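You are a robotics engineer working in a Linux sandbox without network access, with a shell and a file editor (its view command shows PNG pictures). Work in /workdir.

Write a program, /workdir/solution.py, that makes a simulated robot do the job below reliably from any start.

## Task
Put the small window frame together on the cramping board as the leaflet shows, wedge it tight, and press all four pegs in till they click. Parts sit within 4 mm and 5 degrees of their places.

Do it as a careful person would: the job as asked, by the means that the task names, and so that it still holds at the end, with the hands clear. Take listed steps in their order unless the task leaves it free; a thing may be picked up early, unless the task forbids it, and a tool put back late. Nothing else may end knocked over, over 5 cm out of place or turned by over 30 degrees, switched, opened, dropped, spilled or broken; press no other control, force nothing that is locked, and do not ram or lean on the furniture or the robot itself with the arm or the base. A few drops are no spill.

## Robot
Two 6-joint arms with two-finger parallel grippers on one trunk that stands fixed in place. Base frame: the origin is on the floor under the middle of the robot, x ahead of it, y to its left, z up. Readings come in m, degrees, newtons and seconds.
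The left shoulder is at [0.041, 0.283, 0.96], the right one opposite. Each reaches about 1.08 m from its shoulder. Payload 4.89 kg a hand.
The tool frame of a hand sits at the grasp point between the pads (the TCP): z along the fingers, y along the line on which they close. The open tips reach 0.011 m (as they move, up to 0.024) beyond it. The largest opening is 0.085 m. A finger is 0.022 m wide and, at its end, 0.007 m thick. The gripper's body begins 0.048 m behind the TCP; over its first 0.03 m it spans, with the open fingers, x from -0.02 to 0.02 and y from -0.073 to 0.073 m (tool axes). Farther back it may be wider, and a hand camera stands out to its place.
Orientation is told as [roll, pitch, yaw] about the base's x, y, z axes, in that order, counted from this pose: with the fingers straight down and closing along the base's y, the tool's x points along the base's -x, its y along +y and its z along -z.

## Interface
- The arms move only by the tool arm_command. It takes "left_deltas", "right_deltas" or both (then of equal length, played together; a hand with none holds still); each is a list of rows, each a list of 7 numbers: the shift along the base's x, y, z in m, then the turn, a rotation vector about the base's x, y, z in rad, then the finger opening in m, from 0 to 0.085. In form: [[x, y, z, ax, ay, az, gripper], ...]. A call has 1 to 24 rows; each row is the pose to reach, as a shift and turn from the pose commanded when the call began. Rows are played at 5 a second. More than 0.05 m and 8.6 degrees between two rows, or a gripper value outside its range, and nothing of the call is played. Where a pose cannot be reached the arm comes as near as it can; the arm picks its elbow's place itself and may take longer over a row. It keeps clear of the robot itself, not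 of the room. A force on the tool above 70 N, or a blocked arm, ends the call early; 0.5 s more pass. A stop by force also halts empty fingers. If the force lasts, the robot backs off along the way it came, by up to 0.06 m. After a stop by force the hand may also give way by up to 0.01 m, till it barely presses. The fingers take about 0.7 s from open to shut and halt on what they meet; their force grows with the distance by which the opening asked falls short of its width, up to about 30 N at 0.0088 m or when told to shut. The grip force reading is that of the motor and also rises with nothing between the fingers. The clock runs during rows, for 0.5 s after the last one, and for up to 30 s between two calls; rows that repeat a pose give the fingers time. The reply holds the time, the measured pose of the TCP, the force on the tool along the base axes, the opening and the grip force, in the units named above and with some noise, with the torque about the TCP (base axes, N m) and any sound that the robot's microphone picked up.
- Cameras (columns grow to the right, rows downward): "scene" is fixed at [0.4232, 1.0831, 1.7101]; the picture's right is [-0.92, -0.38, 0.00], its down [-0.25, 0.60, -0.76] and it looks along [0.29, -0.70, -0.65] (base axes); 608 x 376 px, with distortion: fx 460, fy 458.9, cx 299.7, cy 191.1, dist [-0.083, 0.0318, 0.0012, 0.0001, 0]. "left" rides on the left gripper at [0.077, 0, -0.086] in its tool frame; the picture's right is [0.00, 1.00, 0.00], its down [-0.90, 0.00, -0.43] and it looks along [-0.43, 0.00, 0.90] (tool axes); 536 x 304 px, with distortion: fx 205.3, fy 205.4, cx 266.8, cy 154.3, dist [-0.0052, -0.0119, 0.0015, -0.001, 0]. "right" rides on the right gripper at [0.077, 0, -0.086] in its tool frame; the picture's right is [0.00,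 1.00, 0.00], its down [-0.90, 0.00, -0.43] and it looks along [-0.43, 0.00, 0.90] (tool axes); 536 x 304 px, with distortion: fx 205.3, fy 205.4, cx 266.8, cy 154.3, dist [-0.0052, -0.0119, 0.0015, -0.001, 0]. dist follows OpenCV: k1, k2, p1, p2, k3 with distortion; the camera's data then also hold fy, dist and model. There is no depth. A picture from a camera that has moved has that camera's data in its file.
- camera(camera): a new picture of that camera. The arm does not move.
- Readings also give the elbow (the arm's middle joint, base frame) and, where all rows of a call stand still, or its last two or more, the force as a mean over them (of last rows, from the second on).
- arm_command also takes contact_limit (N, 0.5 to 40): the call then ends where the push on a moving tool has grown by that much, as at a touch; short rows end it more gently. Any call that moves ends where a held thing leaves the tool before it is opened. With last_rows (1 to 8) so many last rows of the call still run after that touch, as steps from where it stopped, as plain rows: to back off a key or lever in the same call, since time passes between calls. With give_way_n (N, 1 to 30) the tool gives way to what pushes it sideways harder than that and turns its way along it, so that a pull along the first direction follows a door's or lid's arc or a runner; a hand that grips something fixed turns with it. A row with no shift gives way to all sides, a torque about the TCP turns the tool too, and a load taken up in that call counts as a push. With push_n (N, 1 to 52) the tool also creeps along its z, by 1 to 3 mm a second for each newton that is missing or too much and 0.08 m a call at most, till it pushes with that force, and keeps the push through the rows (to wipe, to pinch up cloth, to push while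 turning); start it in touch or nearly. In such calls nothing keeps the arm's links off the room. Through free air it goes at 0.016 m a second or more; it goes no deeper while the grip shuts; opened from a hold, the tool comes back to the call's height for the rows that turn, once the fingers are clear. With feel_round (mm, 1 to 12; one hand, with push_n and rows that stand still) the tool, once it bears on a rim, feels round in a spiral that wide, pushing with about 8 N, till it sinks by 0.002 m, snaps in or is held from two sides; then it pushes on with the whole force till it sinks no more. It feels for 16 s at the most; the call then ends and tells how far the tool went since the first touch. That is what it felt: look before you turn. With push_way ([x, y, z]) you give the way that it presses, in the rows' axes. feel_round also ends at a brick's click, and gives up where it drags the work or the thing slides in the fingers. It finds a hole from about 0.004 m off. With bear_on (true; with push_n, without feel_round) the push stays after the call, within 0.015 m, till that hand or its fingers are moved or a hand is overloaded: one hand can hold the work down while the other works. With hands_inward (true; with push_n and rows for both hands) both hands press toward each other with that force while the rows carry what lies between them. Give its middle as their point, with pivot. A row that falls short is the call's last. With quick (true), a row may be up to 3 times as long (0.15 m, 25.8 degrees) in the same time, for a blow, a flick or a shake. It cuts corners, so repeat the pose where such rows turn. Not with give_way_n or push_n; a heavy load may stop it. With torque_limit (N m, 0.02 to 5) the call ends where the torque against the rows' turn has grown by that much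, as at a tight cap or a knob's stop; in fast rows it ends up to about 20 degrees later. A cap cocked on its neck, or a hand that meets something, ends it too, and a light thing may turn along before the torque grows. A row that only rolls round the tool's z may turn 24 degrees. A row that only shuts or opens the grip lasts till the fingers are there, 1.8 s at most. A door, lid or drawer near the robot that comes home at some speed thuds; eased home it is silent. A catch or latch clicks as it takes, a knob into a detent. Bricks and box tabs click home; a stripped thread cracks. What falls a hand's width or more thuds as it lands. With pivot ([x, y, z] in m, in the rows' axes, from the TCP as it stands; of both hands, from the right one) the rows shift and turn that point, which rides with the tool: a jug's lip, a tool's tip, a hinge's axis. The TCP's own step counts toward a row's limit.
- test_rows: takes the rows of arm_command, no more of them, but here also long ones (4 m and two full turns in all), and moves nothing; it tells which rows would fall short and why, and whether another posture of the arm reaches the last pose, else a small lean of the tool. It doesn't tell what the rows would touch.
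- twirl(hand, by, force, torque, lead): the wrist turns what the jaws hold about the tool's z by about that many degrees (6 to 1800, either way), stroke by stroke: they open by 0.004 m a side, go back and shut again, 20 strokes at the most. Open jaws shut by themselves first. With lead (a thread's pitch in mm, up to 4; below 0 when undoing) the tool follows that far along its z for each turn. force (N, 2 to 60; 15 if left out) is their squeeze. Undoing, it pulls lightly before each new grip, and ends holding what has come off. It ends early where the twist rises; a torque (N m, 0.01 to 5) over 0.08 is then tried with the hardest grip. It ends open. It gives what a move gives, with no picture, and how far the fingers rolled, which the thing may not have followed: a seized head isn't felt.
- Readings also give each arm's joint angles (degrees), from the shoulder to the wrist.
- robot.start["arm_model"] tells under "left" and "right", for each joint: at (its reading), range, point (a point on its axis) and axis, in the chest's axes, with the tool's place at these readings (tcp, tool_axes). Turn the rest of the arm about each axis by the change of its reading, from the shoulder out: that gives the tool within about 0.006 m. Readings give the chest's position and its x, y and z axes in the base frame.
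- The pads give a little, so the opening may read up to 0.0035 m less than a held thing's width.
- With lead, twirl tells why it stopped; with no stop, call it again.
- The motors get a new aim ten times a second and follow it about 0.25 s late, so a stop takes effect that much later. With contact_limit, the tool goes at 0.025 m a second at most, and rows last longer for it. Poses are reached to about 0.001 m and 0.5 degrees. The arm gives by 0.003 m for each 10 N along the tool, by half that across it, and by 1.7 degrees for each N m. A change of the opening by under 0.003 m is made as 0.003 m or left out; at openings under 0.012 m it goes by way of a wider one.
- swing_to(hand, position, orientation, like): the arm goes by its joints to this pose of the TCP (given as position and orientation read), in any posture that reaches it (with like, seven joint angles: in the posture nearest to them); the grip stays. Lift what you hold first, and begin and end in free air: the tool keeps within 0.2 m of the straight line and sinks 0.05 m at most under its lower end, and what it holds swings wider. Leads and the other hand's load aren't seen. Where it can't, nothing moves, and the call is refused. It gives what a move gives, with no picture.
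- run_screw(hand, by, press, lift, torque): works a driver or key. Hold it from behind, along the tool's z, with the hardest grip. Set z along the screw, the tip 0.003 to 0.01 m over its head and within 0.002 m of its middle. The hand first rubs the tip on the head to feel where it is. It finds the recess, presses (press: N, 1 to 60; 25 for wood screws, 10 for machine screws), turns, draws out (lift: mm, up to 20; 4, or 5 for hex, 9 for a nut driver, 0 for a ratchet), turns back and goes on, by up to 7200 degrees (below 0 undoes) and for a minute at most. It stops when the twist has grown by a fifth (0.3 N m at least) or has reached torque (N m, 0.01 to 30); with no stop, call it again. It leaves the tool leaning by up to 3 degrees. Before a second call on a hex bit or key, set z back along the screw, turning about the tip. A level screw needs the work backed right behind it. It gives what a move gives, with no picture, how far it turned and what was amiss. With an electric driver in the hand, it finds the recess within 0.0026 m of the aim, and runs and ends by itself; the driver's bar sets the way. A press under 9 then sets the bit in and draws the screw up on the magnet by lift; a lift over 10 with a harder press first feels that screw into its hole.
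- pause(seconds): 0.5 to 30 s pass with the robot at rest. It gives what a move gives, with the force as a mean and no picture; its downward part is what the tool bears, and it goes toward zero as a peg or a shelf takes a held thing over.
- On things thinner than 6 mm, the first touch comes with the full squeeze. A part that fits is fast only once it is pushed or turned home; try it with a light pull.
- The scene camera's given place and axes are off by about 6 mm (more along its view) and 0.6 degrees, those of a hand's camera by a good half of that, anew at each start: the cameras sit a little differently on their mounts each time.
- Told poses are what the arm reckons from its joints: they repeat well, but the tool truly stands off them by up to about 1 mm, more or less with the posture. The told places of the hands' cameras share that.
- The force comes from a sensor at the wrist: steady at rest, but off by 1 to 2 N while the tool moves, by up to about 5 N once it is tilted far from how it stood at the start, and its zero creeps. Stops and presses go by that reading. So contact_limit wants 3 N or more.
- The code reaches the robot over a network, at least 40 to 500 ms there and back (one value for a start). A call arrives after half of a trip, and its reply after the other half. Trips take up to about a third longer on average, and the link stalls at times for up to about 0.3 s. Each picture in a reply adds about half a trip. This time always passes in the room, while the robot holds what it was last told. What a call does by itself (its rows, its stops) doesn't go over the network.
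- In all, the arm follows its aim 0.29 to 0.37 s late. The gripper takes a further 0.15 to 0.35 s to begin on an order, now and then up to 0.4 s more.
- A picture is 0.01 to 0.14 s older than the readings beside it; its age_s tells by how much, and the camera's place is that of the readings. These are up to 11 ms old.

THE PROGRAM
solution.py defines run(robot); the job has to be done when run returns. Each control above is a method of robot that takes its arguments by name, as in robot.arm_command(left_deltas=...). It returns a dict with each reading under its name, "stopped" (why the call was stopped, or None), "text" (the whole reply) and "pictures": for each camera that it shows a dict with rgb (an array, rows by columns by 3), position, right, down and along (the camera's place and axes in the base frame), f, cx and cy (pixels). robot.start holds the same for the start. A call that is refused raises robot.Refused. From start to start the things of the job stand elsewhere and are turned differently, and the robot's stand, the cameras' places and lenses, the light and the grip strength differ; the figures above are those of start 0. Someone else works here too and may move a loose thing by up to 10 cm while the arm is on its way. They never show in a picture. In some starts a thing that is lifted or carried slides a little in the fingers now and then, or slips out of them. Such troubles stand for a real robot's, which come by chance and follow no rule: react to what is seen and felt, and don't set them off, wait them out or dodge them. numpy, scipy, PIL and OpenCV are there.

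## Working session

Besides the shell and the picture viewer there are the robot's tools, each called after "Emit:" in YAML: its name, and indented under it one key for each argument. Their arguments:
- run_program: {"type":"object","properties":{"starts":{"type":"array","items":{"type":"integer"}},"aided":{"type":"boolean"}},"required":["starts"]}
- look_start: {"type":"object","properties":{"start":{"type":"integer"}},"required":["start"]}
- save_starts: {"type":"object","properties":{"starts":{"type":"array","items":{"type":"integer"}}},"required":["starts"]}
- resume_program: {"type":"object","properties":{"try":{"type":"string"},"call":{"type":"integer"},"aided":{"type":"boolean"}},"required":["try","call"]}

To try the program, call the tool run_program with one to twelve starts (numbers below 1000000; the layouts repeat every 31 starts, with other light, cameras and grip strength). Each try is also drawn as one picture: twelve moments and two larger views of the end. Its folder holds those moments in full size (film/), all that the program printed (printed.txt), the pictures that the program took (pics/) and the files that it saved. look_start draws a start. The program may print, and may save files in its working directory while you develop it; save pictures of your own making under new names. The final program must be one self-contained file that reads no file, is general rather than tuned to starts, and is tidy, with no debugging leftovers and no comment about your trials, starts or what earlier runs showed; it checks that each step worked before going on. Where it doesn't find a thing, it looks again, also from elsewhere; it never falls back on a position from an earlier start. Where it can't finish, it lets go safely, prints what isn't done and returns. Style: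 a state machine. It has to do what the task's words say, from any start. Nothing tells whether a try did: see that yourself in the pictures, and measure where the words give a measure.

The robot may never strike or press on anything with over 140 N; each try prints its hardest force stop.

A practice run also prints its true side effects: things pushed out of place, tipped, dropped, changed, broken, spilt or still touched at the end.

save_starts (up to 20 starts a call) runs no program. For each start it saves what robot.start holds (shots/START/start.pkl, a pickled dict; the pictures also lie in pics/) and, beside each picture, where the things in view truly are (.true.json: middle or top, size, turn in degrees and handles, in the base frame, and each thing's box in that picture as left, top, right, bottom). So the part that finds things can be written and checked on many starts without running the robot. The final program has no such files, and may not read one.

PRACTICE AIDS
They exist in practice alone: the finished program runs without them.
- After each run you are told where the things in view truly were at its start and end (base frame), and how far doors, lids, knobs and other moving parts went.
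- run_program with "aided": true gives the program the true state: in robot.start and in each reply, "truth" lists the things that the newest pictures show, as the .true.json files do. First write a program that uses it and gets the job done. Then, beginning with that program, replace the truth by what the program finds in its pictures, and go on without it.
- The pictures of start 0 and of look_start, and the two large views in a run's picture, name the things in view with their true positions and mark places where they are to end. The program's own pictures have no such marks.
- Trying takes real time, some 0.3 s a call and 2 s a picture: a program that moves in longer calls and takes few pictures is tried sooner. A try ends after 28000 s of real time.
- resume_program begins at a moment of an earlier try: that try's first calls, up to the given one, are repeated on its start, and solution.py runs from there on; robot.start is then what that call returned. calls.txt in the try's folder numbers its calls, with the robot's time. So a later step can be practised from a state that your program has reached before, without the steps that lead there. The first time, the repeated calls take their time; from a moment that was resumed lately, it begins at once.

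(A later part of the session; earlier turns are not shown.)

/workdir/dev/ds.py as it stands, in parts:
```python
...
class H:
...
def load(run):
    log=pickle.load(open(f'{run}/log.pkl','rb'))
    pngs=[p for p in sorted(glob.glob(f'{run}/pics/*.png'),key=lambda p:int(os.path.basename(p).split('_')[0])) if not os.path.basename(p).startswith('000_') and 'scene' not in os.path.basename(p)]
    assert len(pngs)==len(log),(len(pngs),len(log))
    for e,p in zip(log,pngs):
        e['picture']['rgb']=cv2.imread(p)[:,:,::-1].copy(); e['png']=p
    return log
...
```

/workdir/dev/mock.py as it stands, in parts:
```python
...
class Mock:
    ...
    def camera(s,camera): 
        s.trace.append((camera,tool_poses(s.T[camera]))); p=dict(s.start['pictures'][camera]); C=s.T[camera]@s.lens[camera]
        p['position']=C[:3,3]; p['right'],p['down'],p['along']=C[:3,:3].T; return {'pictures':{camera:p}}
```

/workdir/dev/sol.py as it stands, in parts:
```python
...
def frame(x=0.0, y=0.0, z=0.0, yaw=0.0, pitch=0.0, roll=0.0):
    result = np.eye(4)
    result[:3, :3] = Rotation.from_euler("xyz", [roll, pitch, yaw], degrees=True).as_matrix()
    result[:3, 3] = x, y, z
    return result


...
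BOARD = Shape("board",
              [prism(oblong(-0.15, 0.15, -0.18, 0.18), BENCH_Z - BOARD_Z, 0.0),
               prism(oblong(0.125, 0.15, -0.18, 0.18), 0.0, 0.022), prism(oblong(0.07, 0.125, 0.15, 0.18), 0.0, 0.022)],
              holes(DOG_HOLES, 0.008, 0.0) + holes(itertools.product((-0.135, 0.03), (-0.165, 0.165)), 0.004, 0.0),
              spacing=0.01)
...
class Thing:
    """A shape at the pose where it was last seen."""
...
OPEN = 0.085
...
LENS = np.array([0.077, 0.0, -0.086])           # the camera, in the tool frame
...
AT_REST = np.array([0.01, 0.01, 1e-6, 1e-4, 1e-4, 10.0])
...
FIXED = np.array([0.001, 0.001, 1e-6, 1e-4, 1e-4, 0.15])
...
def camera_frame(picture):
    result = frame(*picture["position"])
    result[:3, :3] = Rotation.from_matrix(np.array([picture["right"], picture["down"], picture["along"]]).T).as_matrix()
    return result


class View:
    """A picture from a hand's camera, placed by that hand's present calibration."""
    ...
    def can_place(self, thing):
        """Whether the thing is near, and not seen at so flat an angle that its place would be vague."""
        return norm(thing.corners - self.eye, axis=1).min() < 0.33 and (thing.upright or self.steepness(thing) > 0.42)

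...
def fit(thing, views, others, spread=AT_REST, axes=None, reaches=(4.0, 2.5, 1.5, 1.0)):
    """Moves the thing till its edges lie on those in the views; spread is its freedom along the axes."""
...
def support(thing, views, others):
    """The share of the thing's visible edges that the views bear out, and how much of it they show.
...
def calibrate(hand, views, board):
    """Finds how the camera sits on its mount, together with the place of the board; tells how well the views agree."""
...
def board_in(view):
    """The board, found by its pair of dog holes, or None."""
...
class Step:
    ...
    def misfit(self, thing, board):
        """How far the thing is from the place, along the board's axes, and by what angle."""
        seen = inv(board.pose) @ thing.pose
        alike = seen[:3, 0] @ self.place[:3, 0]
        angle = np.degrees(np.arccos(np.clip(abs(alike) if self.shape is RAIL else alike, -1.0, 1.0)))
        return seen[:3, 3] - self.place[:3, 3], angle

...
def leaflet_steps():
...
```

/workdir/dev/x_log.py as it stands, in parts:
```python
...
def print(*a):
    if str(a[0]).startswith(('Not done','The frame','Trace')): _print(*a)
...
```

Emit:
run_program:
  starts: [108,109,110,111,112,113,114,115,116,117,118,119]

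```text
start 108: the program ran to its end; ended at 867 s after 430 calls; force stops 0; side effects: none; picture: runs/030_start108/film.png
truly, at the start (base frame, m): frame stile middle [0.914, 0.254, 0.755], turned -177.0 degrees; frame rail middle [0.74, -0.199, 0.755], turned 7.0 degrees; cramp wedge middle [0.68, 0.229, 0.752], turned 163.0 degrees; frame stile middle [0.773, 0.469, 0.755], turned -68.0 degrees; frame rail middle [0.814, -0.344, 0.755], turned 91.0 degrees; cramp wedge middle [0.932, 0.374, 0.752], turned 120.0 degrees; round dog middle [0.917, -0.448, 0.77], turned -98.0 degrees; round dog middle [1.038, -0.317, 0.77], turned 63.0 degrees; frame peg middle [0.889, -0.224, 0.773], turned 0.0 degrees; frame peg middle [0.889, -0.268, 0.773], turned 0.0 degrees; frame peg middle [0.889, -0.312, 0.773], turned 0.0 degrees; frame peg middle [0.889, -0.356, 0.773], turned 0.0 degrees; power switch middle [0.394, -0.67, 0.875], turned to 90.0 degrees (shut 0.0, open 90.0); planer plug middle [0.433, -0.61, 0.62], turned -90.0 degrees
truly, at the end (base frame, m): frame stile middle [0.908, 0.02, 0.777], turned 90.0 degrees; frame rail middle [0.833, -0.075, 0.777], turned 0.0 degrees; cramp wedge middle [0.728, 0.108, 0.774], turned -95.0 degrees; frame stile middle [0.758, 0.019, 0.777], turned -90.0 degrees; frame rail middle [0.833, 0.115, 0.777], turned 180.0 degrees; cramp wedge middle [0.728, -0.063, 0.774], turned -95.0 degrees; round dog middle [0.705, 0.105, 0.772], turned -54.0 degrees; round dog middle [0.705, -0.065, 0.772], turned 86.0 degrees; frame peg middle [0.763, -0.076, 0.791], turned 14.0 degrees; frame peg middle [0.903, -0.075, 0.791], turned 14.0 degrees; frame peg middle [0.763, 0.114, 0.791], turned 18.0 degrees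; frame peg middle [0.903, 0.115, 0.791], turned 37.0 degrees; power switch middle [0.394, -0.67, 0.875], turned to 90.0 degrees (shut 0.0, open 90.0); planer plug middle [0.433, -0.61, 0.62], turned -90.0 degrees
truly, parts that move: power switch turns from 0 (shut) to 90 (open) degrees: 90 at the start, 90 to 90 on the way, 90 at the end
right rail: the fingers came down on something
The frame is together, wedged and pegged.

start 109: the program ran to its end; ended at 1030 s after 497 calls; force stops 0; side effects: none; picture: runs/030_start109/film.png
truly, at the start (base frame, m): frame stile middle [0.846, 0.211, 0.755], turned 171.0 degrees; frame rail middle [0.712, -0.233, 0.755], turned 0.0 degrees; cramp wedge middle [0.827, 0.471, 0.752], turned -57.0 degrees; frame stile middle [0.82, 0.316, 0.755], turned 176.0 degrees; frame rail middle [0.804, -0.494, 0.755], turned -11.0 degrees; cramp wedge middle [1.019, 0.398, 0.752], turned 27.0 degrees; round dog middle [0.986, -0.367, 0.77], turned -164.0 degrees; round dog middle [0.98, -0.288, 0.752], turned -81.0 degrees; frame peg middle [0.846, -0.267, 0.773], turned 10.0 degrees; frame peg middle [0.853, -0.31, 0.773], turned 10.0 degrees; frame peg middle [0.861, -0.353, 0.773], turned 10.0 degrees; frame peg middle [0.868, -0.397, 0.773], turned 10.0 degrees; power switch middle [0.394, -0.72, 0.875], turned to 90.0 degrees (shut 0.0, open 90.0)
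truly, at the end (base frame, m): frame stile middle [0.908, -0.03, 0.777], turned 90.0 degrees; frame rail middle [0.833, -0.124, 0.777], turned -1.0 degrees; cramp wedge middle [0.728, 0.057, 0.774], turned -95.0 degrees; frame stile middle [0.758, -0.028, 0.777], turned -90.0 degrees; frame rail middle [0.833, 0.066, 0.777], turned -1.0 degrees; cramp wedge middle [0.727, -0.113, 0.774], turned -95.0 degrees; round dog middle [0.705, 0.055, 0.772], turned -128.0 degrees; round dog middle [0.705, -0.115, 0.772], turned -19.0 degrees; frame peg middle [0.763, -0.123, 0.791], turned 26.0 degrees; frame peg middle [0.763, 0.067, 0.791], turned 38.0 degrees; frame peg middle [0.903, 0.065, 0.791], turned 66.0 degrees; planer plug middle [0.433, -0.66, 0.62], turned -90.0 degrees
truly, parts that move: power switch turns from 0 (shut) to 90 (open) degrees: 90 at the start, 90 to 90 on the way, 90 at the end
near stile: the stile slipped from the fingers
The frame is together, wedged and pegged.

start 110: the program ran to its end; ended at 858 s after 415 calls; force stops 0; side effects: none; picture: runs/030_start110/film.png
truly, at the start (base frame, m): frame stile middle [0.862, 0.256, 0.755], turned -7.0 degrees; frame rail middle [0.797, -0.225, 0.755], turned 1.0 degrees; cramp wedge middle [0.962, 0.508, 0.752], turned 85.0 degrees; frame stile middle [0.912, 0.382, 0.755], turned 179.0 degrees; frame rail middle [0.777, -0.35, 0.755], turned -22.0 degrees; cramp wedge middle [0.837, 0.516, 0.752], turned 36.0 degrees; round dog middle [0.965, -0.428, 0.77], turned 117.0 degrees; round dog middle [1.045, -0.41, 0.77], turned -101.0 degrees; frame peg middle [0.932, -0.212, 0.773], turned 0.0 degrees; frame peg middle [0.932, -0.256, 0.773], turned 0.0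 degrees; frame peg middle [0.932, -0.3, 0.773], turned 0.0 degrees; frame peg middle [0.933, -0.344, 0.773], turned 0.0 degrees; power switch middle [0.444, -0.67, 0.875], turned to 90.0 degrees (shut 0.0, open 90.0); planer plug middle [0.483, -0.61, 0.62], turned -90.0 degrees
truly, at the end (base frame, m): frame stile middle [0.808, 0.021, 0.777], turned -90.0 degrees; frame rail middle [0.883, 0.115, 0.777], turned 0.0 degrees; cramp wedge middle [0.778, -0.062, 0.774], turned -95.0 degrees; frame stile middle [0.958, 0.02, 0.777], turned 90.0 degrees; frame rail middle [0.883, -0.075, 0.777], turned 0.0 degrees; cramp wedge middle [0.778, 0.107, 0.774], turned -95.0 degrees; round dog middle [0.755, 0.105, 0.772], turned 154.0 degrees; round dog middle [0.755, -0.065, 0.772], turned -81.0 degrees; frame peg middle [0.953, -0.075, 0.791], turned 13.0 degrees; frame peg middle [0.953, 0.115, 0.791], turned 42.0 degrees; frame peg middle [0.813, -0.074, 0.791], turned 14.0 degrees; frame peg middle [0.813, 0.116, 0.791], turned 36.0 degrees; power switch middle [0.444, -0.67, 0.875], turned to 90.0 degrees (shut 0.0, open 90.0); planer plug middle [0.483, -0.61, 0.62], turned -90.0 degrees
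truly, parts that move: power switch turns from 0 (shut) to 90 (open) degrees: 90 at the start, 90 to 90 on the way, 90 at the end
The frame is together, wedged and pegged.

start 111: the program ran to its end; ended at 967 s after 420 calls; force stops 0; side effects: none; picture: runs/030_start111/film.png
truly, at the start (base frame, m): frame stile middle [0.793, 0.189, 0.755], turned -179.0 degrees; frame rail middle [0.717, -0.292, 0.755], turned 13.0 degrees; cramp wedge middle [0.905, 0.435, 0.752], turned -1.0 degrees; frame stile middle [0.892, 0.277, 0.755], turned 1.0 degrees; frame rail middle [0.739, -0.405, 0.755], turned 15.0 degrees; cramp wedge middle [0.735, 0.413, 0.752], turned -12.0 degrees; round dog middle [0.868, -0.253, 0.752], turned 7.0 degrees; round dog middle [0.997, -0.384, 0.77], turned -178.0 degrees; frame peg middle [0.881, -0.324, 0.773], turned 1.0 degrees; frame peg middle [0.882, -0.368, 0.773], turned 1.0 degrees; frame peg middle [0.883, -0.412, 0.773], turned 1.0 degrees; frame peg middle [0.885, -0.456, 0.773], turned 1.0 degrees
truly, at the end (base frame, m): frame stile middle [0.758, -0.03, 0.777], turned -90.0 degrees; frame rail middle [0.833, 0.065, 0.777], turned 0.0 degrees; cramp wedge middle [0.728, 0.058, 0.774], turned -95.0 degrees; frame stile middle [0.908, -0.03, 0.777], turned 90.0 degrees; frame rail middle [0.833, -0.125, 0.777], turned 0.0 degrees; cramp wedge middle [0.728, -0.113, 0.774], turned -95.0 degrees; round dog middle [0.705, -0.115, 0.772], turned 95.0 degrees; round dog middle [0.705, 0.055, 0.772], turned -141.0 degrees; frame peg middle [0.903, 0.065, 0.791], turned 32.0 degrees; frame peg middle [0.903, -0.125, 0.791], turned 27.0 degrees; frame peg middle [0.763, -0.125, 0.791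], turned 25.0 degrees; frame peg middle [0.763, 0.065, 0.791], turned 39.0 degrees; power switch middle [0.394, -0.72, 0.875], turned to 90.0 degrees (shut 0.0, open 90.0); baluster middle [0.738, 0.68, 0.829], turned -90.0 degrees; planer plug middle [0.433, -0.66, 0.62], turned -90.0 degrees
truly, parts that move: power switch turns from 0 (shut) to 90 (open) degrees: 90 at the start, 90 to 90 on the way, 90 at the end
right dog: the fingers came down on something
The frame is together, wedged and pegged.

start 112: the program ran to its end; ended at 838 s after 407 calls; force stops 0; side effects: none; picture: runs/030_start112/film.png
truly, at the start (base frame, m): frame stile middle [0.857, 0.139, 0.755], turned 178.0 degrees; frame rail middle [0.732, -0.301, 0.755], turned -174.0 degrees; cramp wedge middle [0.827, 0.332, 0.752], turned -70.0 degrees; frame stile middle [0.882, 0.222, 0.755], turned -177.0 degrees; frame rail middle [0.766, -0.468, 0.755], turned 84.0 degrees; cramp wedge middle [0.703, 0.318, 0.752], turned -91.0 degrees; round dog middle [0.706, -0.438, 0.77], turned -172.0 degrees; round dog middle [0.833, -0.458, 0.77], turned 176.0 degrees; frame peg middle [0.932, -0.343, 0.773], turned -16.0 degrees; frame peg middle [0.919, -0.385, 0.773], turned -16.0 degrees; frame peg middle [0.907, -0.427, 0.773], turned -16.0 degrees; frame peg middle [0.894, -0.469, 0.773], turned -16.0 degrees; peg block middle [0.936, -0.413, 0.752], turned -106.0 degrees
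truly, at the end (base frame, m): frame stile middle [0.758, -0.081, 0.777], turned -90.0 degrees; frame rail middle [0.833, -0.176, 0.777], turned -180.0 degrees; cramp wedge middle [0.728, 0.007, 0.774], turned -95.0 degrees; frame stile middle [0.908, -0.081, 0.777], turned 90.0 degrees; frame rail middle [0.833, 0.014, 0.777], turned 0.0 degrees; cramp wedge middle [0.728, -0.163, 0.774], turned -95.0 degrees; round dog middle [0.705, 0.005, 0.772], turned -122.0 degrees; round dog middle [0.705, -0.165, 0.772], turned -155.0 degrees; frame peg middle [0.763, -0.176, 0.791], turned -10.0 degrees; frame peg middle [0.763, 0.014, 0.791], turned 12.0 degrees; frame peg middle [0.903, 0.014, 0.791], turned 16.0 degrees; frame peg middle [0.903, -0.176, 0.791], turned -3.0 degrees; baluster middle [0.738, 0.63, 0.829], turned -90.0 degrees; drilled block middle [0.738, 0.63, 0.752], turned -90.0 degrees
The frame is together, wedged and pegged.

start 113: the program ran to its end; ended at 917 s after 442 calls; force stops 0; side effects: none; picture: runs/030_start113/film.png
truly, at the start (base frame, m): frame stile middle [0.786, 0.171, 0.755], turned 180.0 degrees; frame rail middle [0.702, -0.304, 0.755], turned -1.0 degrees; cramp wedge middle [0.709, 0.38, 0.752], turned -88.0 degrees; frame stile middle [0.808, 0.247, 0.755], turned 180.0 degrees; frame rail middle [0.71, -0.473, 0.755], turned 54.0 degrees; cramp wedge middle [0.927, 0.334, 0.752], turned -54.0 degrees; round dog middle [1.049, -0.475, 0.77], turned -144.0 degrees; round dog middle [0.825, -0.457, 0.77], turned -35.0 degrees; frame peg middle [0.94, -0.313, 0.773], turned -19.0 degrees; frame peg middle [0.926, -0.355, 0.773], turned -19.0 degrees; frame peg middle [0.912, -0.396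, 0.773], turned -19.0 degrees; frame peg middle [0.898, -0.438, 0.773], turned -19.0 degrees
truly, at the end (base frame, m): frame stile middle [0.758, -0.081, 0.777], turned -90.0 degrees; frame rail middle [0.833, -0.175, 0.777], turned 0.0 degrees; cramp wedge middle [0.728, -0.161, 0.774], turned -95.0 degrees; frame stile middle [0.908, -0.081, 0.777], turned 90.0 degrees; frame rail middle [0.833, 0.015, 0.777], turned 0.0 degrees; cramp wedge middle [0.728, 0.007, 0.774], turned -95.0 degrees; round dog middle [0.705, -0.165, 0.772], turned -126.0 degrees; round dog middle [0.705, 0.005, 0.772], turned 7.0 degrees; frame peg middle [0.763, -0.176, 0.791], turned -14.0 degrees; frame peg middle [0.903, 0.014, 0.791], turned 12.0 degrees; frame peg middle [0.763, 0.014, 0.791], turned 10.0 degrees; frame peg middle [0.903, -0.176, 0.791], turned -5.0 degrees; baluster middle [0.738, 0.63, 0.829], turned -90.0 degrees
truly, parts that move: power switch turns from 0 (shut) to 90 (open) degrees: 90 at the start, 90 to 90 on the way, 90 at the end
far stile: the fingers came down on something
The frame is together, wedged and pegged.

start 114: the program ran to its end; ended at 855 s after 409 calls; force stops 0; side effects: none; picture: runs/030_start114/film.png
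truly, at the start (base frame, m): frame stile middle [0.821, 0.217, 0.755], turned -179.0 degrees; frame rail middle [0.919, -0.476, 0.755], turned 163.0 degrees; cramp wedge middle [0.71, 0.46, 0.752], turned 12.0 degrees; frame stile middle [0.776, 0.287, 0.755], turned 180.0 degrees; frame rail middle [0.852, -0.305, 0.755], turned -91.0 degrees; cramp wedge middle [0.904, 0.368, 0.752], turned -23.0 degrees; round dog middle [0.663, -0.311, 0.77], turned 176.0 degrees; round dog middle [0.713, -0.377, 0.77], turned -95.0 degrees; frame peg middle [0.926, -0.238, 0.773], turned 2.0 degrees; frame peg middle [0.927, -0.282, 0.773], turned 2.0 degrees; frame peg middle [0.929, -0.326, 0.773], turned 2.0 degrees; frame peg middle [0.931, -0.37, 0.773], turned 2.0 degrees
truly, at the end (base frame, m): frame stile middle [0.758, -0.029, 0.777], turned -90.0 degrees; frame rail middle [0.833, 0.065, 0.777], turned 180.0 degrees; cramp wedge middle [0.728, 0.058, 0.774], turned -95.0 degrees; frame stile middle [0.908, -0.03, 0.777], turned 90.0 degrees; frame rail middle [0.833, -0.125, 0.777], turned 0.0 degrees; cramp wedge middle [0.727, -0.113, 0.774], turned -95.0 degrees; round dog middle [0.705, 0.055, 0.772], turned -162.0 degrees; round dog middle [0.705, -0.115, 0.772], turned -67.0 degrees; frame peg middle [0.763, -0.124, 0.791], turned -22.0 degrees; frame peg middle [0.903, -0.125, 0.791], turned 7.0 degrees; frame peg middle [0.903, 0.065, 0.791], turned 31.0 degrees; frame peg middle [0.763, 0.066, 0.791], turned 34.0 degrees; power switch middle [0.394, -0.72, 0.875], turned to 90.0 degrees (shut 0.0, open 90.0); baluster middle [0.738, 0.68, 0.829], turned -90.0 degrees; planer plug middle [0.433, -0.66, 0.62], turned -90.0 degrees
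truly, parts that move: power switch turns from 0 (shut) to 90 (open) degrees: 90 at the start, 90 to 90 on the way, 90 at the end
The frame is together, wedged and pegged.

start 115: the program ran to its end; ended at 891 s after 408 calls; force stops 0; side effects: none; picture: runs/030_start115/film.png
truly, at the start (base frame, m): frame stile middle [0.802, 0.191, 0.755], turned -176.0 degrees; frame rail middle [0.739, -0.465, 0.755], turned 22.0 degrees; cramp wedge middle [0.772, 0.468, 0.752], turned 104.0 degrees; frame stile middle [0.817, 0.294, 0.755], turned -180.0 degrees; frame rail middle [0.719, -0.367, 0.755], turned -1.0 degrees; cramp wedge middle [0.924, 0.417, 0.752], turned -5.0 degrees; round dog middle [0.997, -0.288, 0.77], turned 75.0 degrees; round dog middle [0.775, -0.251, 0.77], turned 86.0 degrees; frame peg middle [0.879, -0.308, 0.773], turned 6.0 degrees; frame peg middle [0.884, -0.351, 0.773], turned 6.0 degrees; frame peg middle [0.888, -0.395, 0.773], turned 6.0 degrees; frame peg middle [0.893, -0.439, 0.773], turned 6.0 degrees; peg block middle [0.91, -0.371, 0.752], turned -84.0 degrees
truly, at the end (base frame, m): frame stile middle [0.758, -0.03, 0.777], turned -90.0 degrees; frame rail middle [0.833, -0.126, 0.777], turned 0.0 degrees; cramp wedge middle [0.728, -0.112, 0.774], turned -95.0 degrees; frame stile middle [0.908, -0.031, 0.777], turned 90.0 degrees; frame rail middle [0.833, 0.064, 0.777], turned 0.0 degrees; cramp wedge middle [0.728, 0.057, 0.774], turned -95.0 degrees; round dog middle [0.705, -0.115, 0.772], turned 97.0 degrees; round dog middle [0.705, 0.055, 0.772], turned 109.0 degrees; frame peg middle [0.763, -0.125, 0.791], turned 24.0 degrees; frame peg middle [0.903, -0.126, 0.791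], turned 22.0 degrees; frame peg middle [0.763, 0.065, 0.791], turned 35.0 degrees; frame peg middle [0.903, 0.064, 0.791], turned 41.0 degrees; baluster middle [0.738, 0.68, 0.829], turned -90.0 degrees; planer plug middle [0.433, -0.66, 0.62], turned -90.0 degrees
The frame is together, wedged and pegged.

start 116: the program ran to its end; ended at 871 s after 414 calls; force stops 0; side effects: none; picture: runs/030_start116/film.png
truly, at the start (base frame, m): frame stile middle [0.778, 0.221, 0.755], turned 177.0 degrees; frame rail middle [0.647, -0.278, 0.755], turned 97.0 degrees; cramp wedge middle [0.782, 0.404, 0.752], turned 84.0 degrees; frame stile middle [0.949, 0.463, 0.755], turned 80.0 degrees; frame rail middle [0.737, -0.466, 0.755], turned 132.0 degrees; cramp wedge middle [0.705, 0.512, 0.752], turned 70.0 degrees; round dog middle [0.768, -0.299, 0.77], turned 130.0 degrees; round dog middle [1.025, -0.338, 0.77], turned 169.0 degrees; frame peg middle [0.87, -0.306, 0.773], turned 13.0 degrees; frame peg middle [0.88, -0.349, 0.773], turned 13.0 degrees; frame peg middle [0.89, -0.392, 0.773], turned 13.0 degrees; peg block middle [0.908, -0.365, 0.752], turned -77.0 degrees
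truly, at the end (base frame, m): frame stile middle [0.908, -0.03, 0.777], turned 90.0 degrees; frame rail middle [0.833, -0.125, 0.777], turned -180.0 degrees; cramp wedge middle [0.728, -0.112, 0.774], turned -95.0 degrees; frame stile middle [0.758, -0.03, 0.777], turned -90.0 degrees; frame rail middle [0.833, 0.065, 0.777], turned -180.0 degrees; cramp wedge middle [0.728, 0.058, 0.774], turned -95.0 degrees; round dog middle [0.705, 0.055, 0.772], turned 155.0 degrees; round dog middle [0.705, -0.115, 0.772], turned -168.0 degrees; frame peg middle [0.763, 0.065, 0.791], turned 38.0 degrees; frame peg middle [0.763, -0.125, 0.791], turned 67.0 degrees; frame peg middle [0.903, 0.065, 0.791], turned 55.0 degrees; frame peg middle [0.903, -0.125, 0.791], turned 38.0 degrees; baluster middle [0.738, 0.68, 0.829], turned -90.0 degrees; planer plug middle [0.433, -0.66, 0.62], turned -90.0 degrees
truly, parts that move: power switch turns from 0 (shut) to 90 (open) degrees: 90 at the start, 90 to 90 on the way, 90 at the end
The frame is together, wedged and pegged.

start 117: the program ran to its end; ended at 953 s after 457 calls; force stops 0; side effects: none; picture: runs/030_start117/film.png
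truly, at the start (base frame, m): frame stile middle [0.806, 0.133, 0.755], turned -177.0 degrees; frame rail middle [0.743, -0.343, 0.755], turned 8.0 degrees; cramp wedge middle [0.73, 0.372, 0.752], turned -61.0 degrees; frame stile middle [0.857, 0.228, 0.755], turned -170.0 degrees; frame rail middle [0.729, -0.492, 0.755], turned -90.0 degrees; cramp wedge middle [0.81, 0.063, 0.752], turned 8.0 degrees; round dog middle [0.906, -0.596, 0.77], turned -167.0 degrees; round dog middle [0.968, -0.248, 0.77], turned -67.0 degrees; frame peg middle [0.908, -0.394, 0.773], turned -1.0 degrees; frame peg middle [0.907, -0.438, 0.773], turned -1.0 degrees; frame peg middle [0.907, -0.482, 0.773], turned -1.0 degrees; frame peg middle [0.906, -0.526, 0.773], turned -1.0 degrees; peg block middle [0.931, -0.46, 0.752], turned -91.0 degrees
truly, at the end (base frame, m): frame stile middle [0.758, -0.131, 0.777], turned -90.0 degrees; frame rail middle [0.833, -0.225, 0.777], turned 0.0 degrees; cramp wedge middle [0.728, -0.042, 0.774], turned -95.0 degrees; frame stile middle [0.908, -0.131, 0.777], turned 90.0 degrees; frame rail middle [0.833, -0.035, 0.777], turned 0.0 degrees; cramp wedge middle [0.728, -0.212, 0.774], turned -95.0 degrees; round dog middle [0.705, -0.045, 0.772], turned -123.0 degrees; round dog middle [0.705, -0.215, 0.772], turned -56.0 degrees; frame peg middle [0.903, -0.036, 0.791], turned 38.0 degrees; frame peg middle [0.763, -0.226, 0.791], turned 17.0 degrees; frame peg middle [0.763, -0.036, 0.791], turned 31.0 degrees; baluster middle [0.738, 0.58, 0.829], turned -90.0 degrees; drilled block middle [0.738, 0.58, 0.752], turned -90.0 degrees
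far stile: the stile slipped from the fingers
The frame is together, wedged and pegged.

start 118: the program ran to its end; ended at 915 s after 415 calls; force stops 0; side effects: none; picture: runs/030_start118/film.png
truly, at the start (base frame, m): frame stile middle [0.913, 0.188, 0.755], turned 175.0 degrees; frame rail middle [0.774, -0.481, 0.755], turned 173.0 degrees; cramp wedge middle [0.74, 0.306, 0.752], turned -167.0 degrees; frame stile middle [0.959, 0.29, 0.755], turned 170.0 degrees; frame rail middle [0.769, -0.379, 0.755], turned -172.0 degrees; cramp wedge middle [0.891, 0.407, 0.752], turned -87.0 degrees; round dog middle [0.855, -0.261, 0.77], turned 157.0 degrees; round dog middle [0.8, -0.259, 0.77], turned -103.0 degrees; frame peg middle [0.945, -0.247, 0.773], turned -3.0 degrees; frame peg middle [0.943, -0.291, 0.773], turned -3.0 degrees; frame peg middle [0.942, -0.335, 0.773], turned -3.0 degrees; frame peg middle [0.94, -0.379, 0.773], turned -3.0 degrees
truly, at the end (base frame, m): frame stile middle [0.808, -0.03, 0.777], turned -90.0 degrees; frame rail middle [0.883, -0.125, 0.777], turned -180.0 degrees; cramp wedge middle [0.777, 0.057, 0.774], turned -94.0 degrees; frame stile middle [0.958, -0.03, 0.777], turned 90.0 degrees; frame rail middle [0.883, 0.065, 0.777], turned 180.0 degrees; cramp wedge middle [0.778, -0.112, 0.774], turned -95.0 degrees; round dog middle [0.755, -0.115, 0.772], turned 169.0 degrees; round dog middle [0.755, 0.055, 0.772], turned -79.0 degrees; frame peg middle [0.813, -0.125, 0.791], turned 0.0 degrees; frame peg middle [0.953, -0.125, 0.791], turned -3.0 degrees; frame peg middle [0.813, 0.065, 0.791], turned 18.0 degrees; frame peg middle [0.953, 0.065, 0.791], turned 22.0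 degrees; power switch middle [0.444, -0.72, 0.875], turned to 90.0 degrees (shut 0.0, open 90.0)
truly, parts that move: power switch turns from 0 (shut) to 90 (open) degrees: 90 at the start, 90 to 90 on the way, 90 at the end
The frame is together, wedged and pegged.

start 119: the program ran to its end; ended at 1163 s after 487 calls; force stops 0; side effects: none; picture: runs/030_start119/film.png
truly, at the start (base frame, m): frame stile middle [0.789, 0.118, 0.755], turned -179.0 degrees; frame rail middle [0.732, -0.369, 0.755], turned 13.0 degrees; cramp wedge middle [0.782, 0.204, 0.752], turned 136.0 degrees; frame stile middle [0.827, 0.411, 0.755], turned 178.0 degrees; frame rail middle [0.729, -0.551, 0.755], turned -57.0 degrees; cramp wedge middle [0.628, 0.245, 0.752], turned 98.0 degrees; round dog middle [1.05, -0.534, 0.77], turned 57.0 degrees; round dog middle [0.858, -0.424, 0.77], turned -12.0 degrees; frame peg middle [0.908, -0.413, 0.773], turned 6.0 degrees; frame peg middle [0.913, -0.457, 0.773], turned 6.0 degrees; frame peg middle [0.917, -0.501, 0.773], turned 6.0 degrees; frame peg middle [0.922, -0.545, 0.773], turned 6.0 degrees
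truly, at the end (base frame, m): frame stile middle [0.758, -0.129, 0.777], turned -90.0 degrees; frame rail middle [0.833, -0.035, 0.777], turned 0.0 degrees; cramp wedge middle [0.728, -0.212, 0.774], turned -95.0 degrees; frame stile middle [0.908, -0.13, 0.777], turned 90.0 degrees; frame rail middle [0.833, -0.225, 0.777], turned 0.0 degrees; cramp wedge middle [0.728, -0.042, 0.774], turned -95.0 degrees; round dog middle [0.705, -0.215, 0.772], turned 87.0 degrees; round dog middle [0.705, -0.045, 0.772], turned 20.0 degrees; frame peg middle [0.763, -0.224, 0.791], turned 15.0 degrees; frame peg middle [0.903, -0.035, 0.791], turned 35.0 degrees; frame peg middle [0.763, -0.034, 0.791], turned 37.0 degrees; frame peg middle [0.903, -0.225, 0.791], turned 36.0 degrees; baluster middle [0.738, 0.58, 0.829], turned -90.0 degrees; drilled block middle [0.738, 0.58, 0.752], turned -90.0 degrees
truly, parts that move: power switch turns from 0 (shut) to 90 (open) degrees: 90 at the start, 90 to 90 on the way, 90 at the end
far stile: the stile slipped from the fingers
left rail: the rail slipped from the fingers
right rail: the grip on the rail is not right
The frame is together, wedged and pegged.
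```

View /workdir/runs/030_start109/film.png

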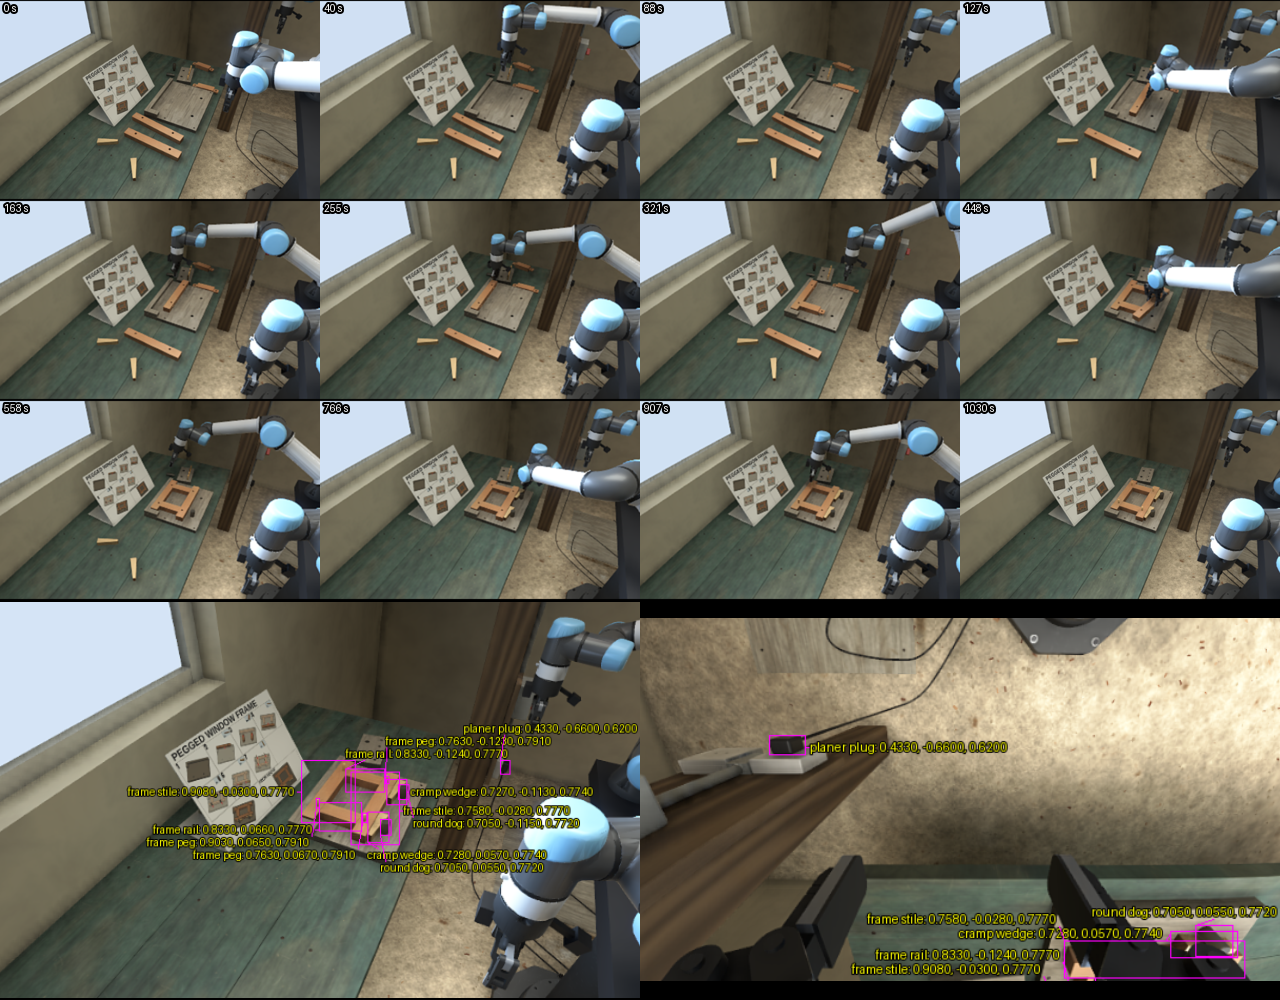

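View /workdir/runs/030_start117/film.png

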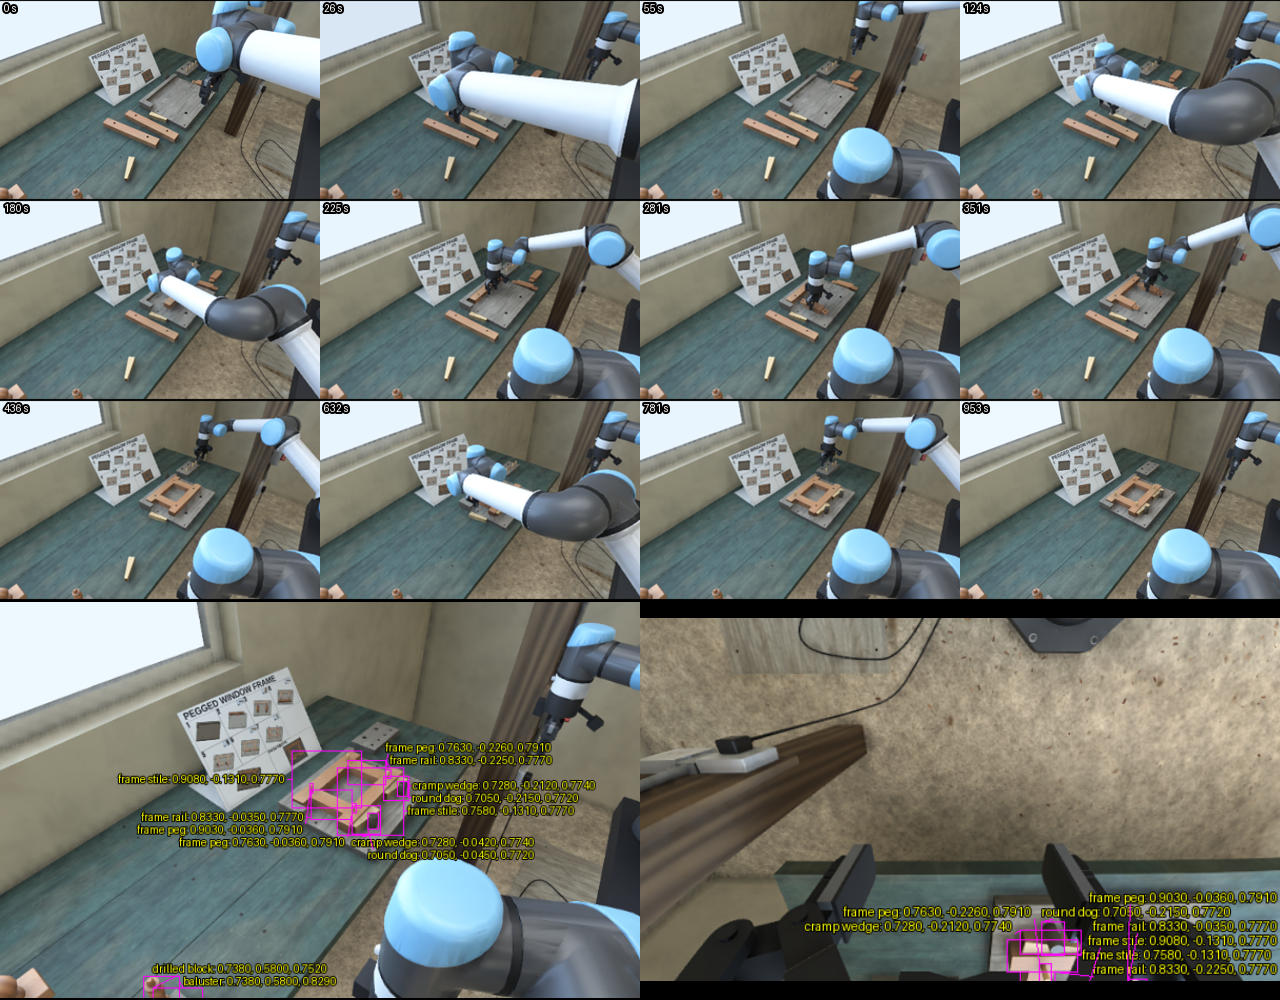

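```bash
cd /workdir && python - <<'E'
from PIL import Image, ImageDraw
import glob
o=Image.new('RGB',(536*3,304*4))
for i,s in enumerate(range(108,120)):
    fs=sorted(glob.glob(f'runs/030_start{s}/pics/*.png'),key=lambda p:int(p.split('/')[-1].split('_')[0]))
    m=Image.open(fs[-1]).convert('RGB'); ImageDraw.Draw(m).text((5,5),str(s),fill=(255,255,0)); o.paste(m,(536*(i%3),304*(i//3)))
o.save('v/end030.png')
E
```

```text
(no output)
```

View /workdir/v/end030.png

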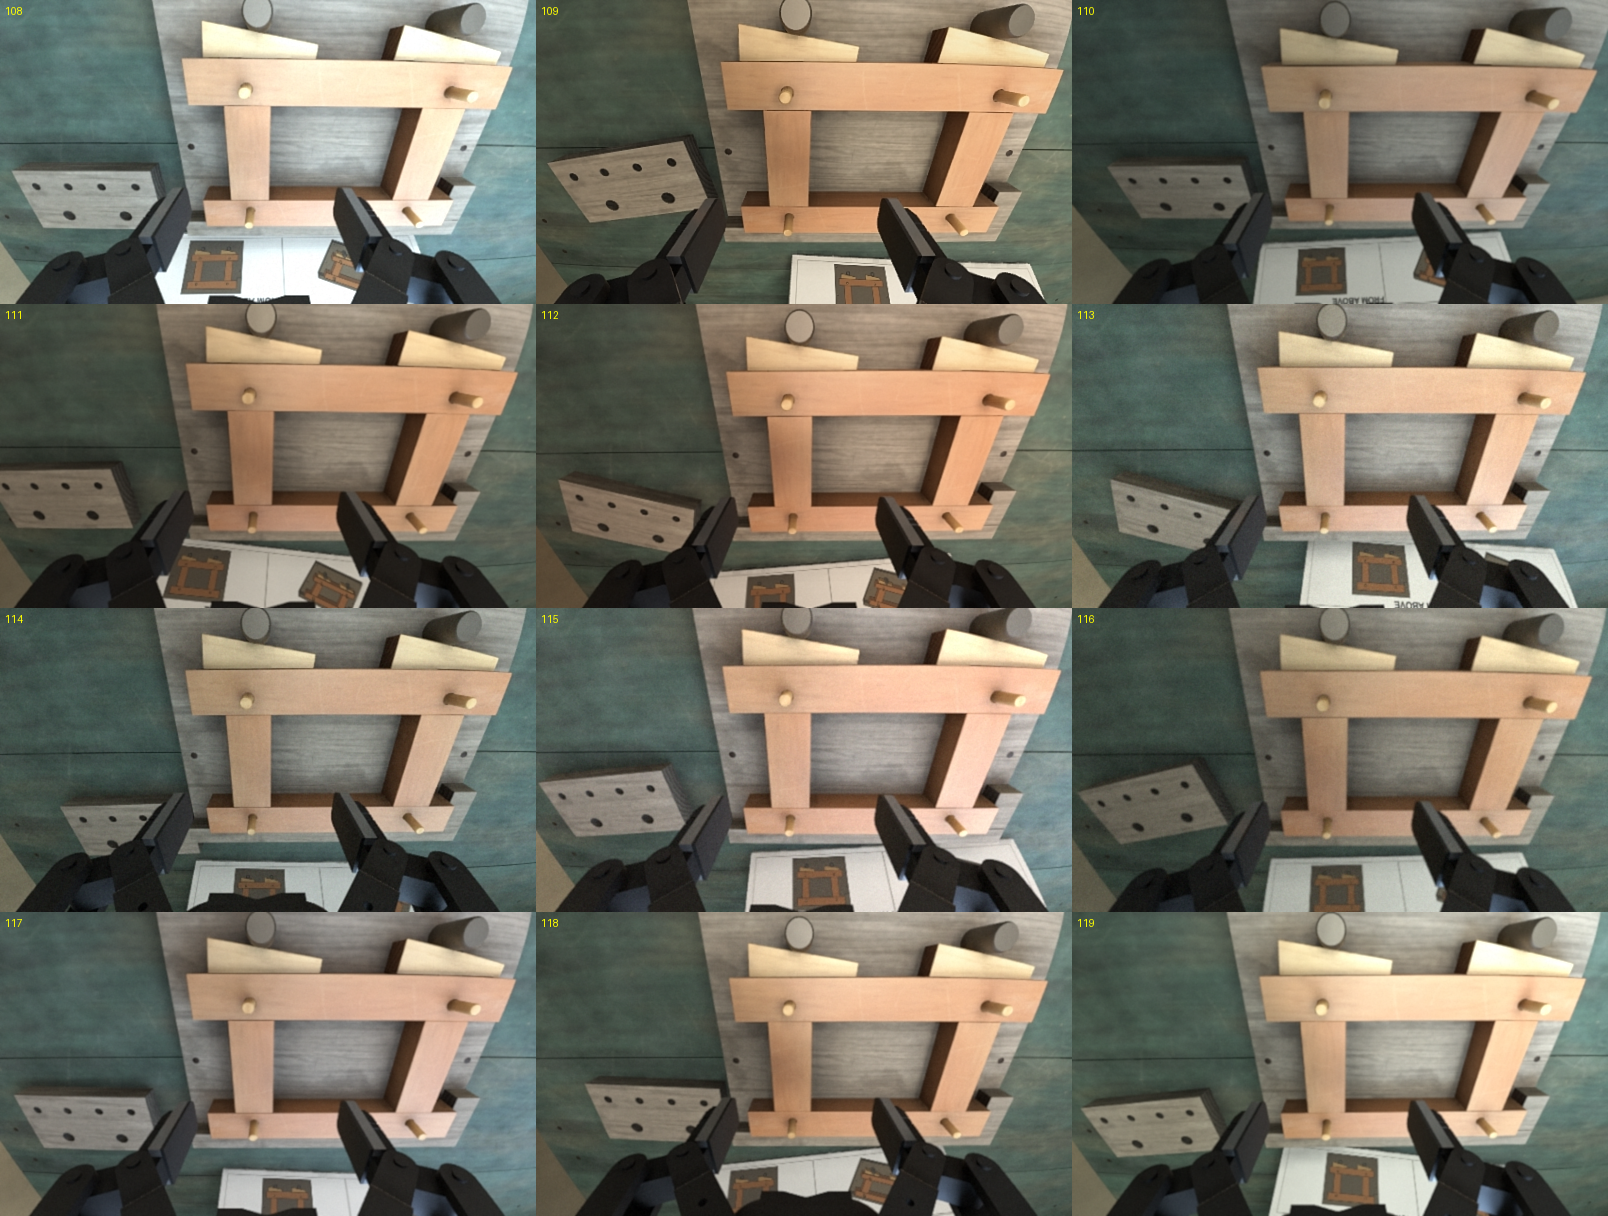

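```bash
cd /workdir && cp solution.py dev/final_030.py && tail -8 runs/030_start113/calls.txt && cat > solution.py <<'E'
def run(robot):
    for cam in ("scene",):
        rep = robot.camera(camera=cam)
        for t in rep["truth"] + robot.start["truth"]:
            if "wedge" in t["name"] or "dog" in t["name"] or "stile" in t["name"]:
                print(t["name"], t["centre"], t["yaw"])
E
ls v | grep -i leaf
```

```text
435 906.2 s arm_command
436 906.4 s camera
437 909.1 s arm_command
438 909.3 s camera
439 912.0 s arm_command
440 912.3 s camera
441 913.8 s arm_command
442 917.2 s arm_command
```

Emit:
resume_program:
  try: "030_start113"
  call: 440
  aided: true

```text
start 113: the program ran to its end; ended at 913 s after 1 calls; force stops 0; side effects: none; picture: runs/031_start113/film.png
truly, at the start (base frame, m): frame stile middle [0.786, 0.171, 0.755], turned 180.0 degrees; frame rail middle [0.702, -0.304, 0.755], turned -1.0 degrees; cramp wedge middle [0.709, 0.38, 0.752], turned -88.0 degrees; frame stile middle [0.808, 0.247, 0.755], turned 180.0 degrees; frame rail middle [0.71, -0.473, 0.755], turned 54.0 degrees; cramp wedge middle [0.927, 0.334, 0.752], turned -54.0 degrees; round dog middle [1.049, -0.475, 0.77], turned -144.0 degrees; round dog middle [0.825, -0.457, 0.77], turned -35.0 degrees; frame peg middle [0.94, -0.313, 0.773], turned -19.0 degrees; frame peg middle [0.926, -0.355, 0.773], turned -19.0 degrees; frame peg middle [0.912, -0.396, 0.773], turned -19.0 degrees; frame peg middle [0.898, -0.438, 0.773], turned -19.0 degrees
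truly, at the end (base frame, m): frame stile middle [0.758, -0.081, 0.777], turned -90.0 degrees; frame rail middle [0.833, -0.175, 0.777], turned 0.0 degrees; cramp wedge middle [0.728, -0.161, 0.774], turned -95.0 degrees; frame stile middle [0.908, -0.081, 0.777], turned 90.0 degrees; frame rail middle [0.833, 0.015, 0.777], turned 0.0 degrees; cramp wedge middle [0.728, 0.007, 0.774], turned -95.0 degrees; round dog middle [0.705, -0.165, 0.772], turned -126.0 degrees; round dog middle [0.705, 0.005, 0.772], turned 7.0 degrees; frame peg middle [0.763, -0.176, 0.791], turned -14.0 degrees; frame peg middle [0.903, 0.014, 0.791], turned 12.0 degrees; frame peg middle [0.763, 0.014, 0.791], turned 10.0 degrees; frame peg middle [0.903, -0.176, 0.791], turned -5.0 degrees; peg block middle [0.942, -0.383, 0.752], turned -109.0 degrees; leaflet middle [1.093, -0.007, 0.873], turned -96.0 degrees; baluster middle [0.738, 0.63, 0.829], turned -90.0 degrees; drilled block middle [0.738, 0.63, 0.752], turned -90.0 degrees
truly, parts that move: power switch turns from 0 (shut) to 90 (open) degrees: 90 at the start, 90 to 90 on the way, 90 at the end
frame stile [0.758, -0.081, 0.777] -90.0
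cramp wedge [0.728, -0.161, 0.774] -95.0
frame stile [0.908, -0.081, 0.777] 90.0
cramp wedge [0.728, 0.007, 0.774] -95.0
round dog [0.705, -0.165, 0.772] -126.0
round dog [0.705, 0.005, 0.772] 7.0
frame stile [0.758, -0.081, 0.777] -90.0
cramp wedge [0.728, -0.161, 0.774] -95.0
frame stile [0.908, -0.081, 0.777] 90.0
cramp wedge [0.728, 0.007, 0.774] -95.0
round dog [0.705, -0.165, 0.772] -126.0
round dog [0.705, 0.005, 0.772] 7.0
```

```bash
cd /workdir && cp dev/final_030.py solution.py && cd dev && export OMP_NUM_THREADS=1 && cat ../runs/030_start113/pics/005_left.json | head -c 700; echo; cat > t_wtrack.py <<'E'
from ds import *
import json
def loadp(run):
    pngs=[p for p in sorted(glob.glob(f'{run}/pics/*.png'),key=lambda p:int(os.path.basename(p).split('_')[0])) if 'scene' not in os.path.basename(p)]
    hands={n:H(n) for n in('left','right')}; out=[]
    lens=np.eye(4); lens[:3,:3]=np.array([[0,1,0],[-.9026,0,-.4305],[-.4305,0,.9026]]).T; lens[:3,3]=LENS
    for p in pngs[2:]:
        pic=json.load(open(p[:-3]+'json')); pic['rgb']=cv2.imread(p)[:,:,::-1].copy()
        out.append((os.path.basename(p),hands['left' if 'left' in p else 'right'],pic,camera_frame(pic)@inv(lens)))
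    return hands,out
if __name__=='__main__':
  for run in sys.argv[1:]:
    hands,P=loadp('/workdir/runs/'+run); V=lambda i,o=OPEN:View(P[i][1],P[i][2],P[i][3],o)
    r0=next(i for i,p in enumerate(P) if p[1].name=='right'); n0=r0-8
    b=board_in(V(n0-1))
    for h,i0 in(('left',n0),('right',r0)): calibrate(hands[h],[V(i) for i in range(i0,i0+4)],b)
    st=leaflet_steps(); print(run,np.round(b.middle,4))
    for i in range(30,len(P)):
        v=V(i); bb=Thing(BOARD,b.pose); th=[Thing(s.shape,b.pose@s.place) for s in st[:8]]
        if not v.can_place(bb): continue
        fit(bb,[v],th,FIXED,reaches=(2.,1.5,1.)); th=[Thing(s.shape,bb.pose@s.place) for s in st[:8]]; o=[]
        for k in (3,6,7):
            t=th[k]; t.pose=frame(y=.002*(k>3))@t.pose; oth=[bb]+[x for x in th if x is not t]
            fit(t,[v],oth,AT_REST,reaches=(4.,2.5,1.5,1.)); s,sh=support(t,[v],oth)
            o.append(f"{st[k].misfit(t,bb)[0][1]*1000:5.1f}" if s>.7 and sh>.25 and v.can_place(t) else '  -  ')
        if o[1]!='  -  ' or o[2]!='  -  ': print(P[i][0],*o)
E
python t_wtrack.py 030_start113
```

```text
{"position": [0.6166, 0.0788, 1.1283], "right": [-0.0003, 1.0, -0.0013], "down": [0.8637, 0.0009, 0.5038], "along": [0.5038, -0.001, -0.8637], "f": 205.3, "cx": 266.8, "cy": 154.3, "fy": 205.4, "dist": [-0.0052, -0.0119, 0.0015, -0.001, 0], "model": "radial", "age_s": 0.12}
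030_start113 [ 0.8032 -0.0814  0.762 ]
313_left.png  -0.4  -1.5   -  
315_left.png  -0.2   2.4   -  
320_left.png  -0.6   2.3   -  
350_right.png   -     -     1.4
352_right.png   -     -     2.3
354_right.png   -     -     3.6
358_right.png   0.1   2.4   3.5
434_right.png  -0.0   2.7   3.6
441_right.png  -0.2   2.4   3.6
443_right.png  -0.2   2.3   4.0
454_right.png  -0.5   2.2   3.4
464_right.png  -0.8   2.0   3.3
471_right.png  -0.6   2.2   3.3
473_right.png  -0.7   2.0   3.3
483_right.png  -0.6   2.1   3.3
486_right.png  -0.5   2.5   4.0
488_right.png  -1.0   2.3   3.8
```

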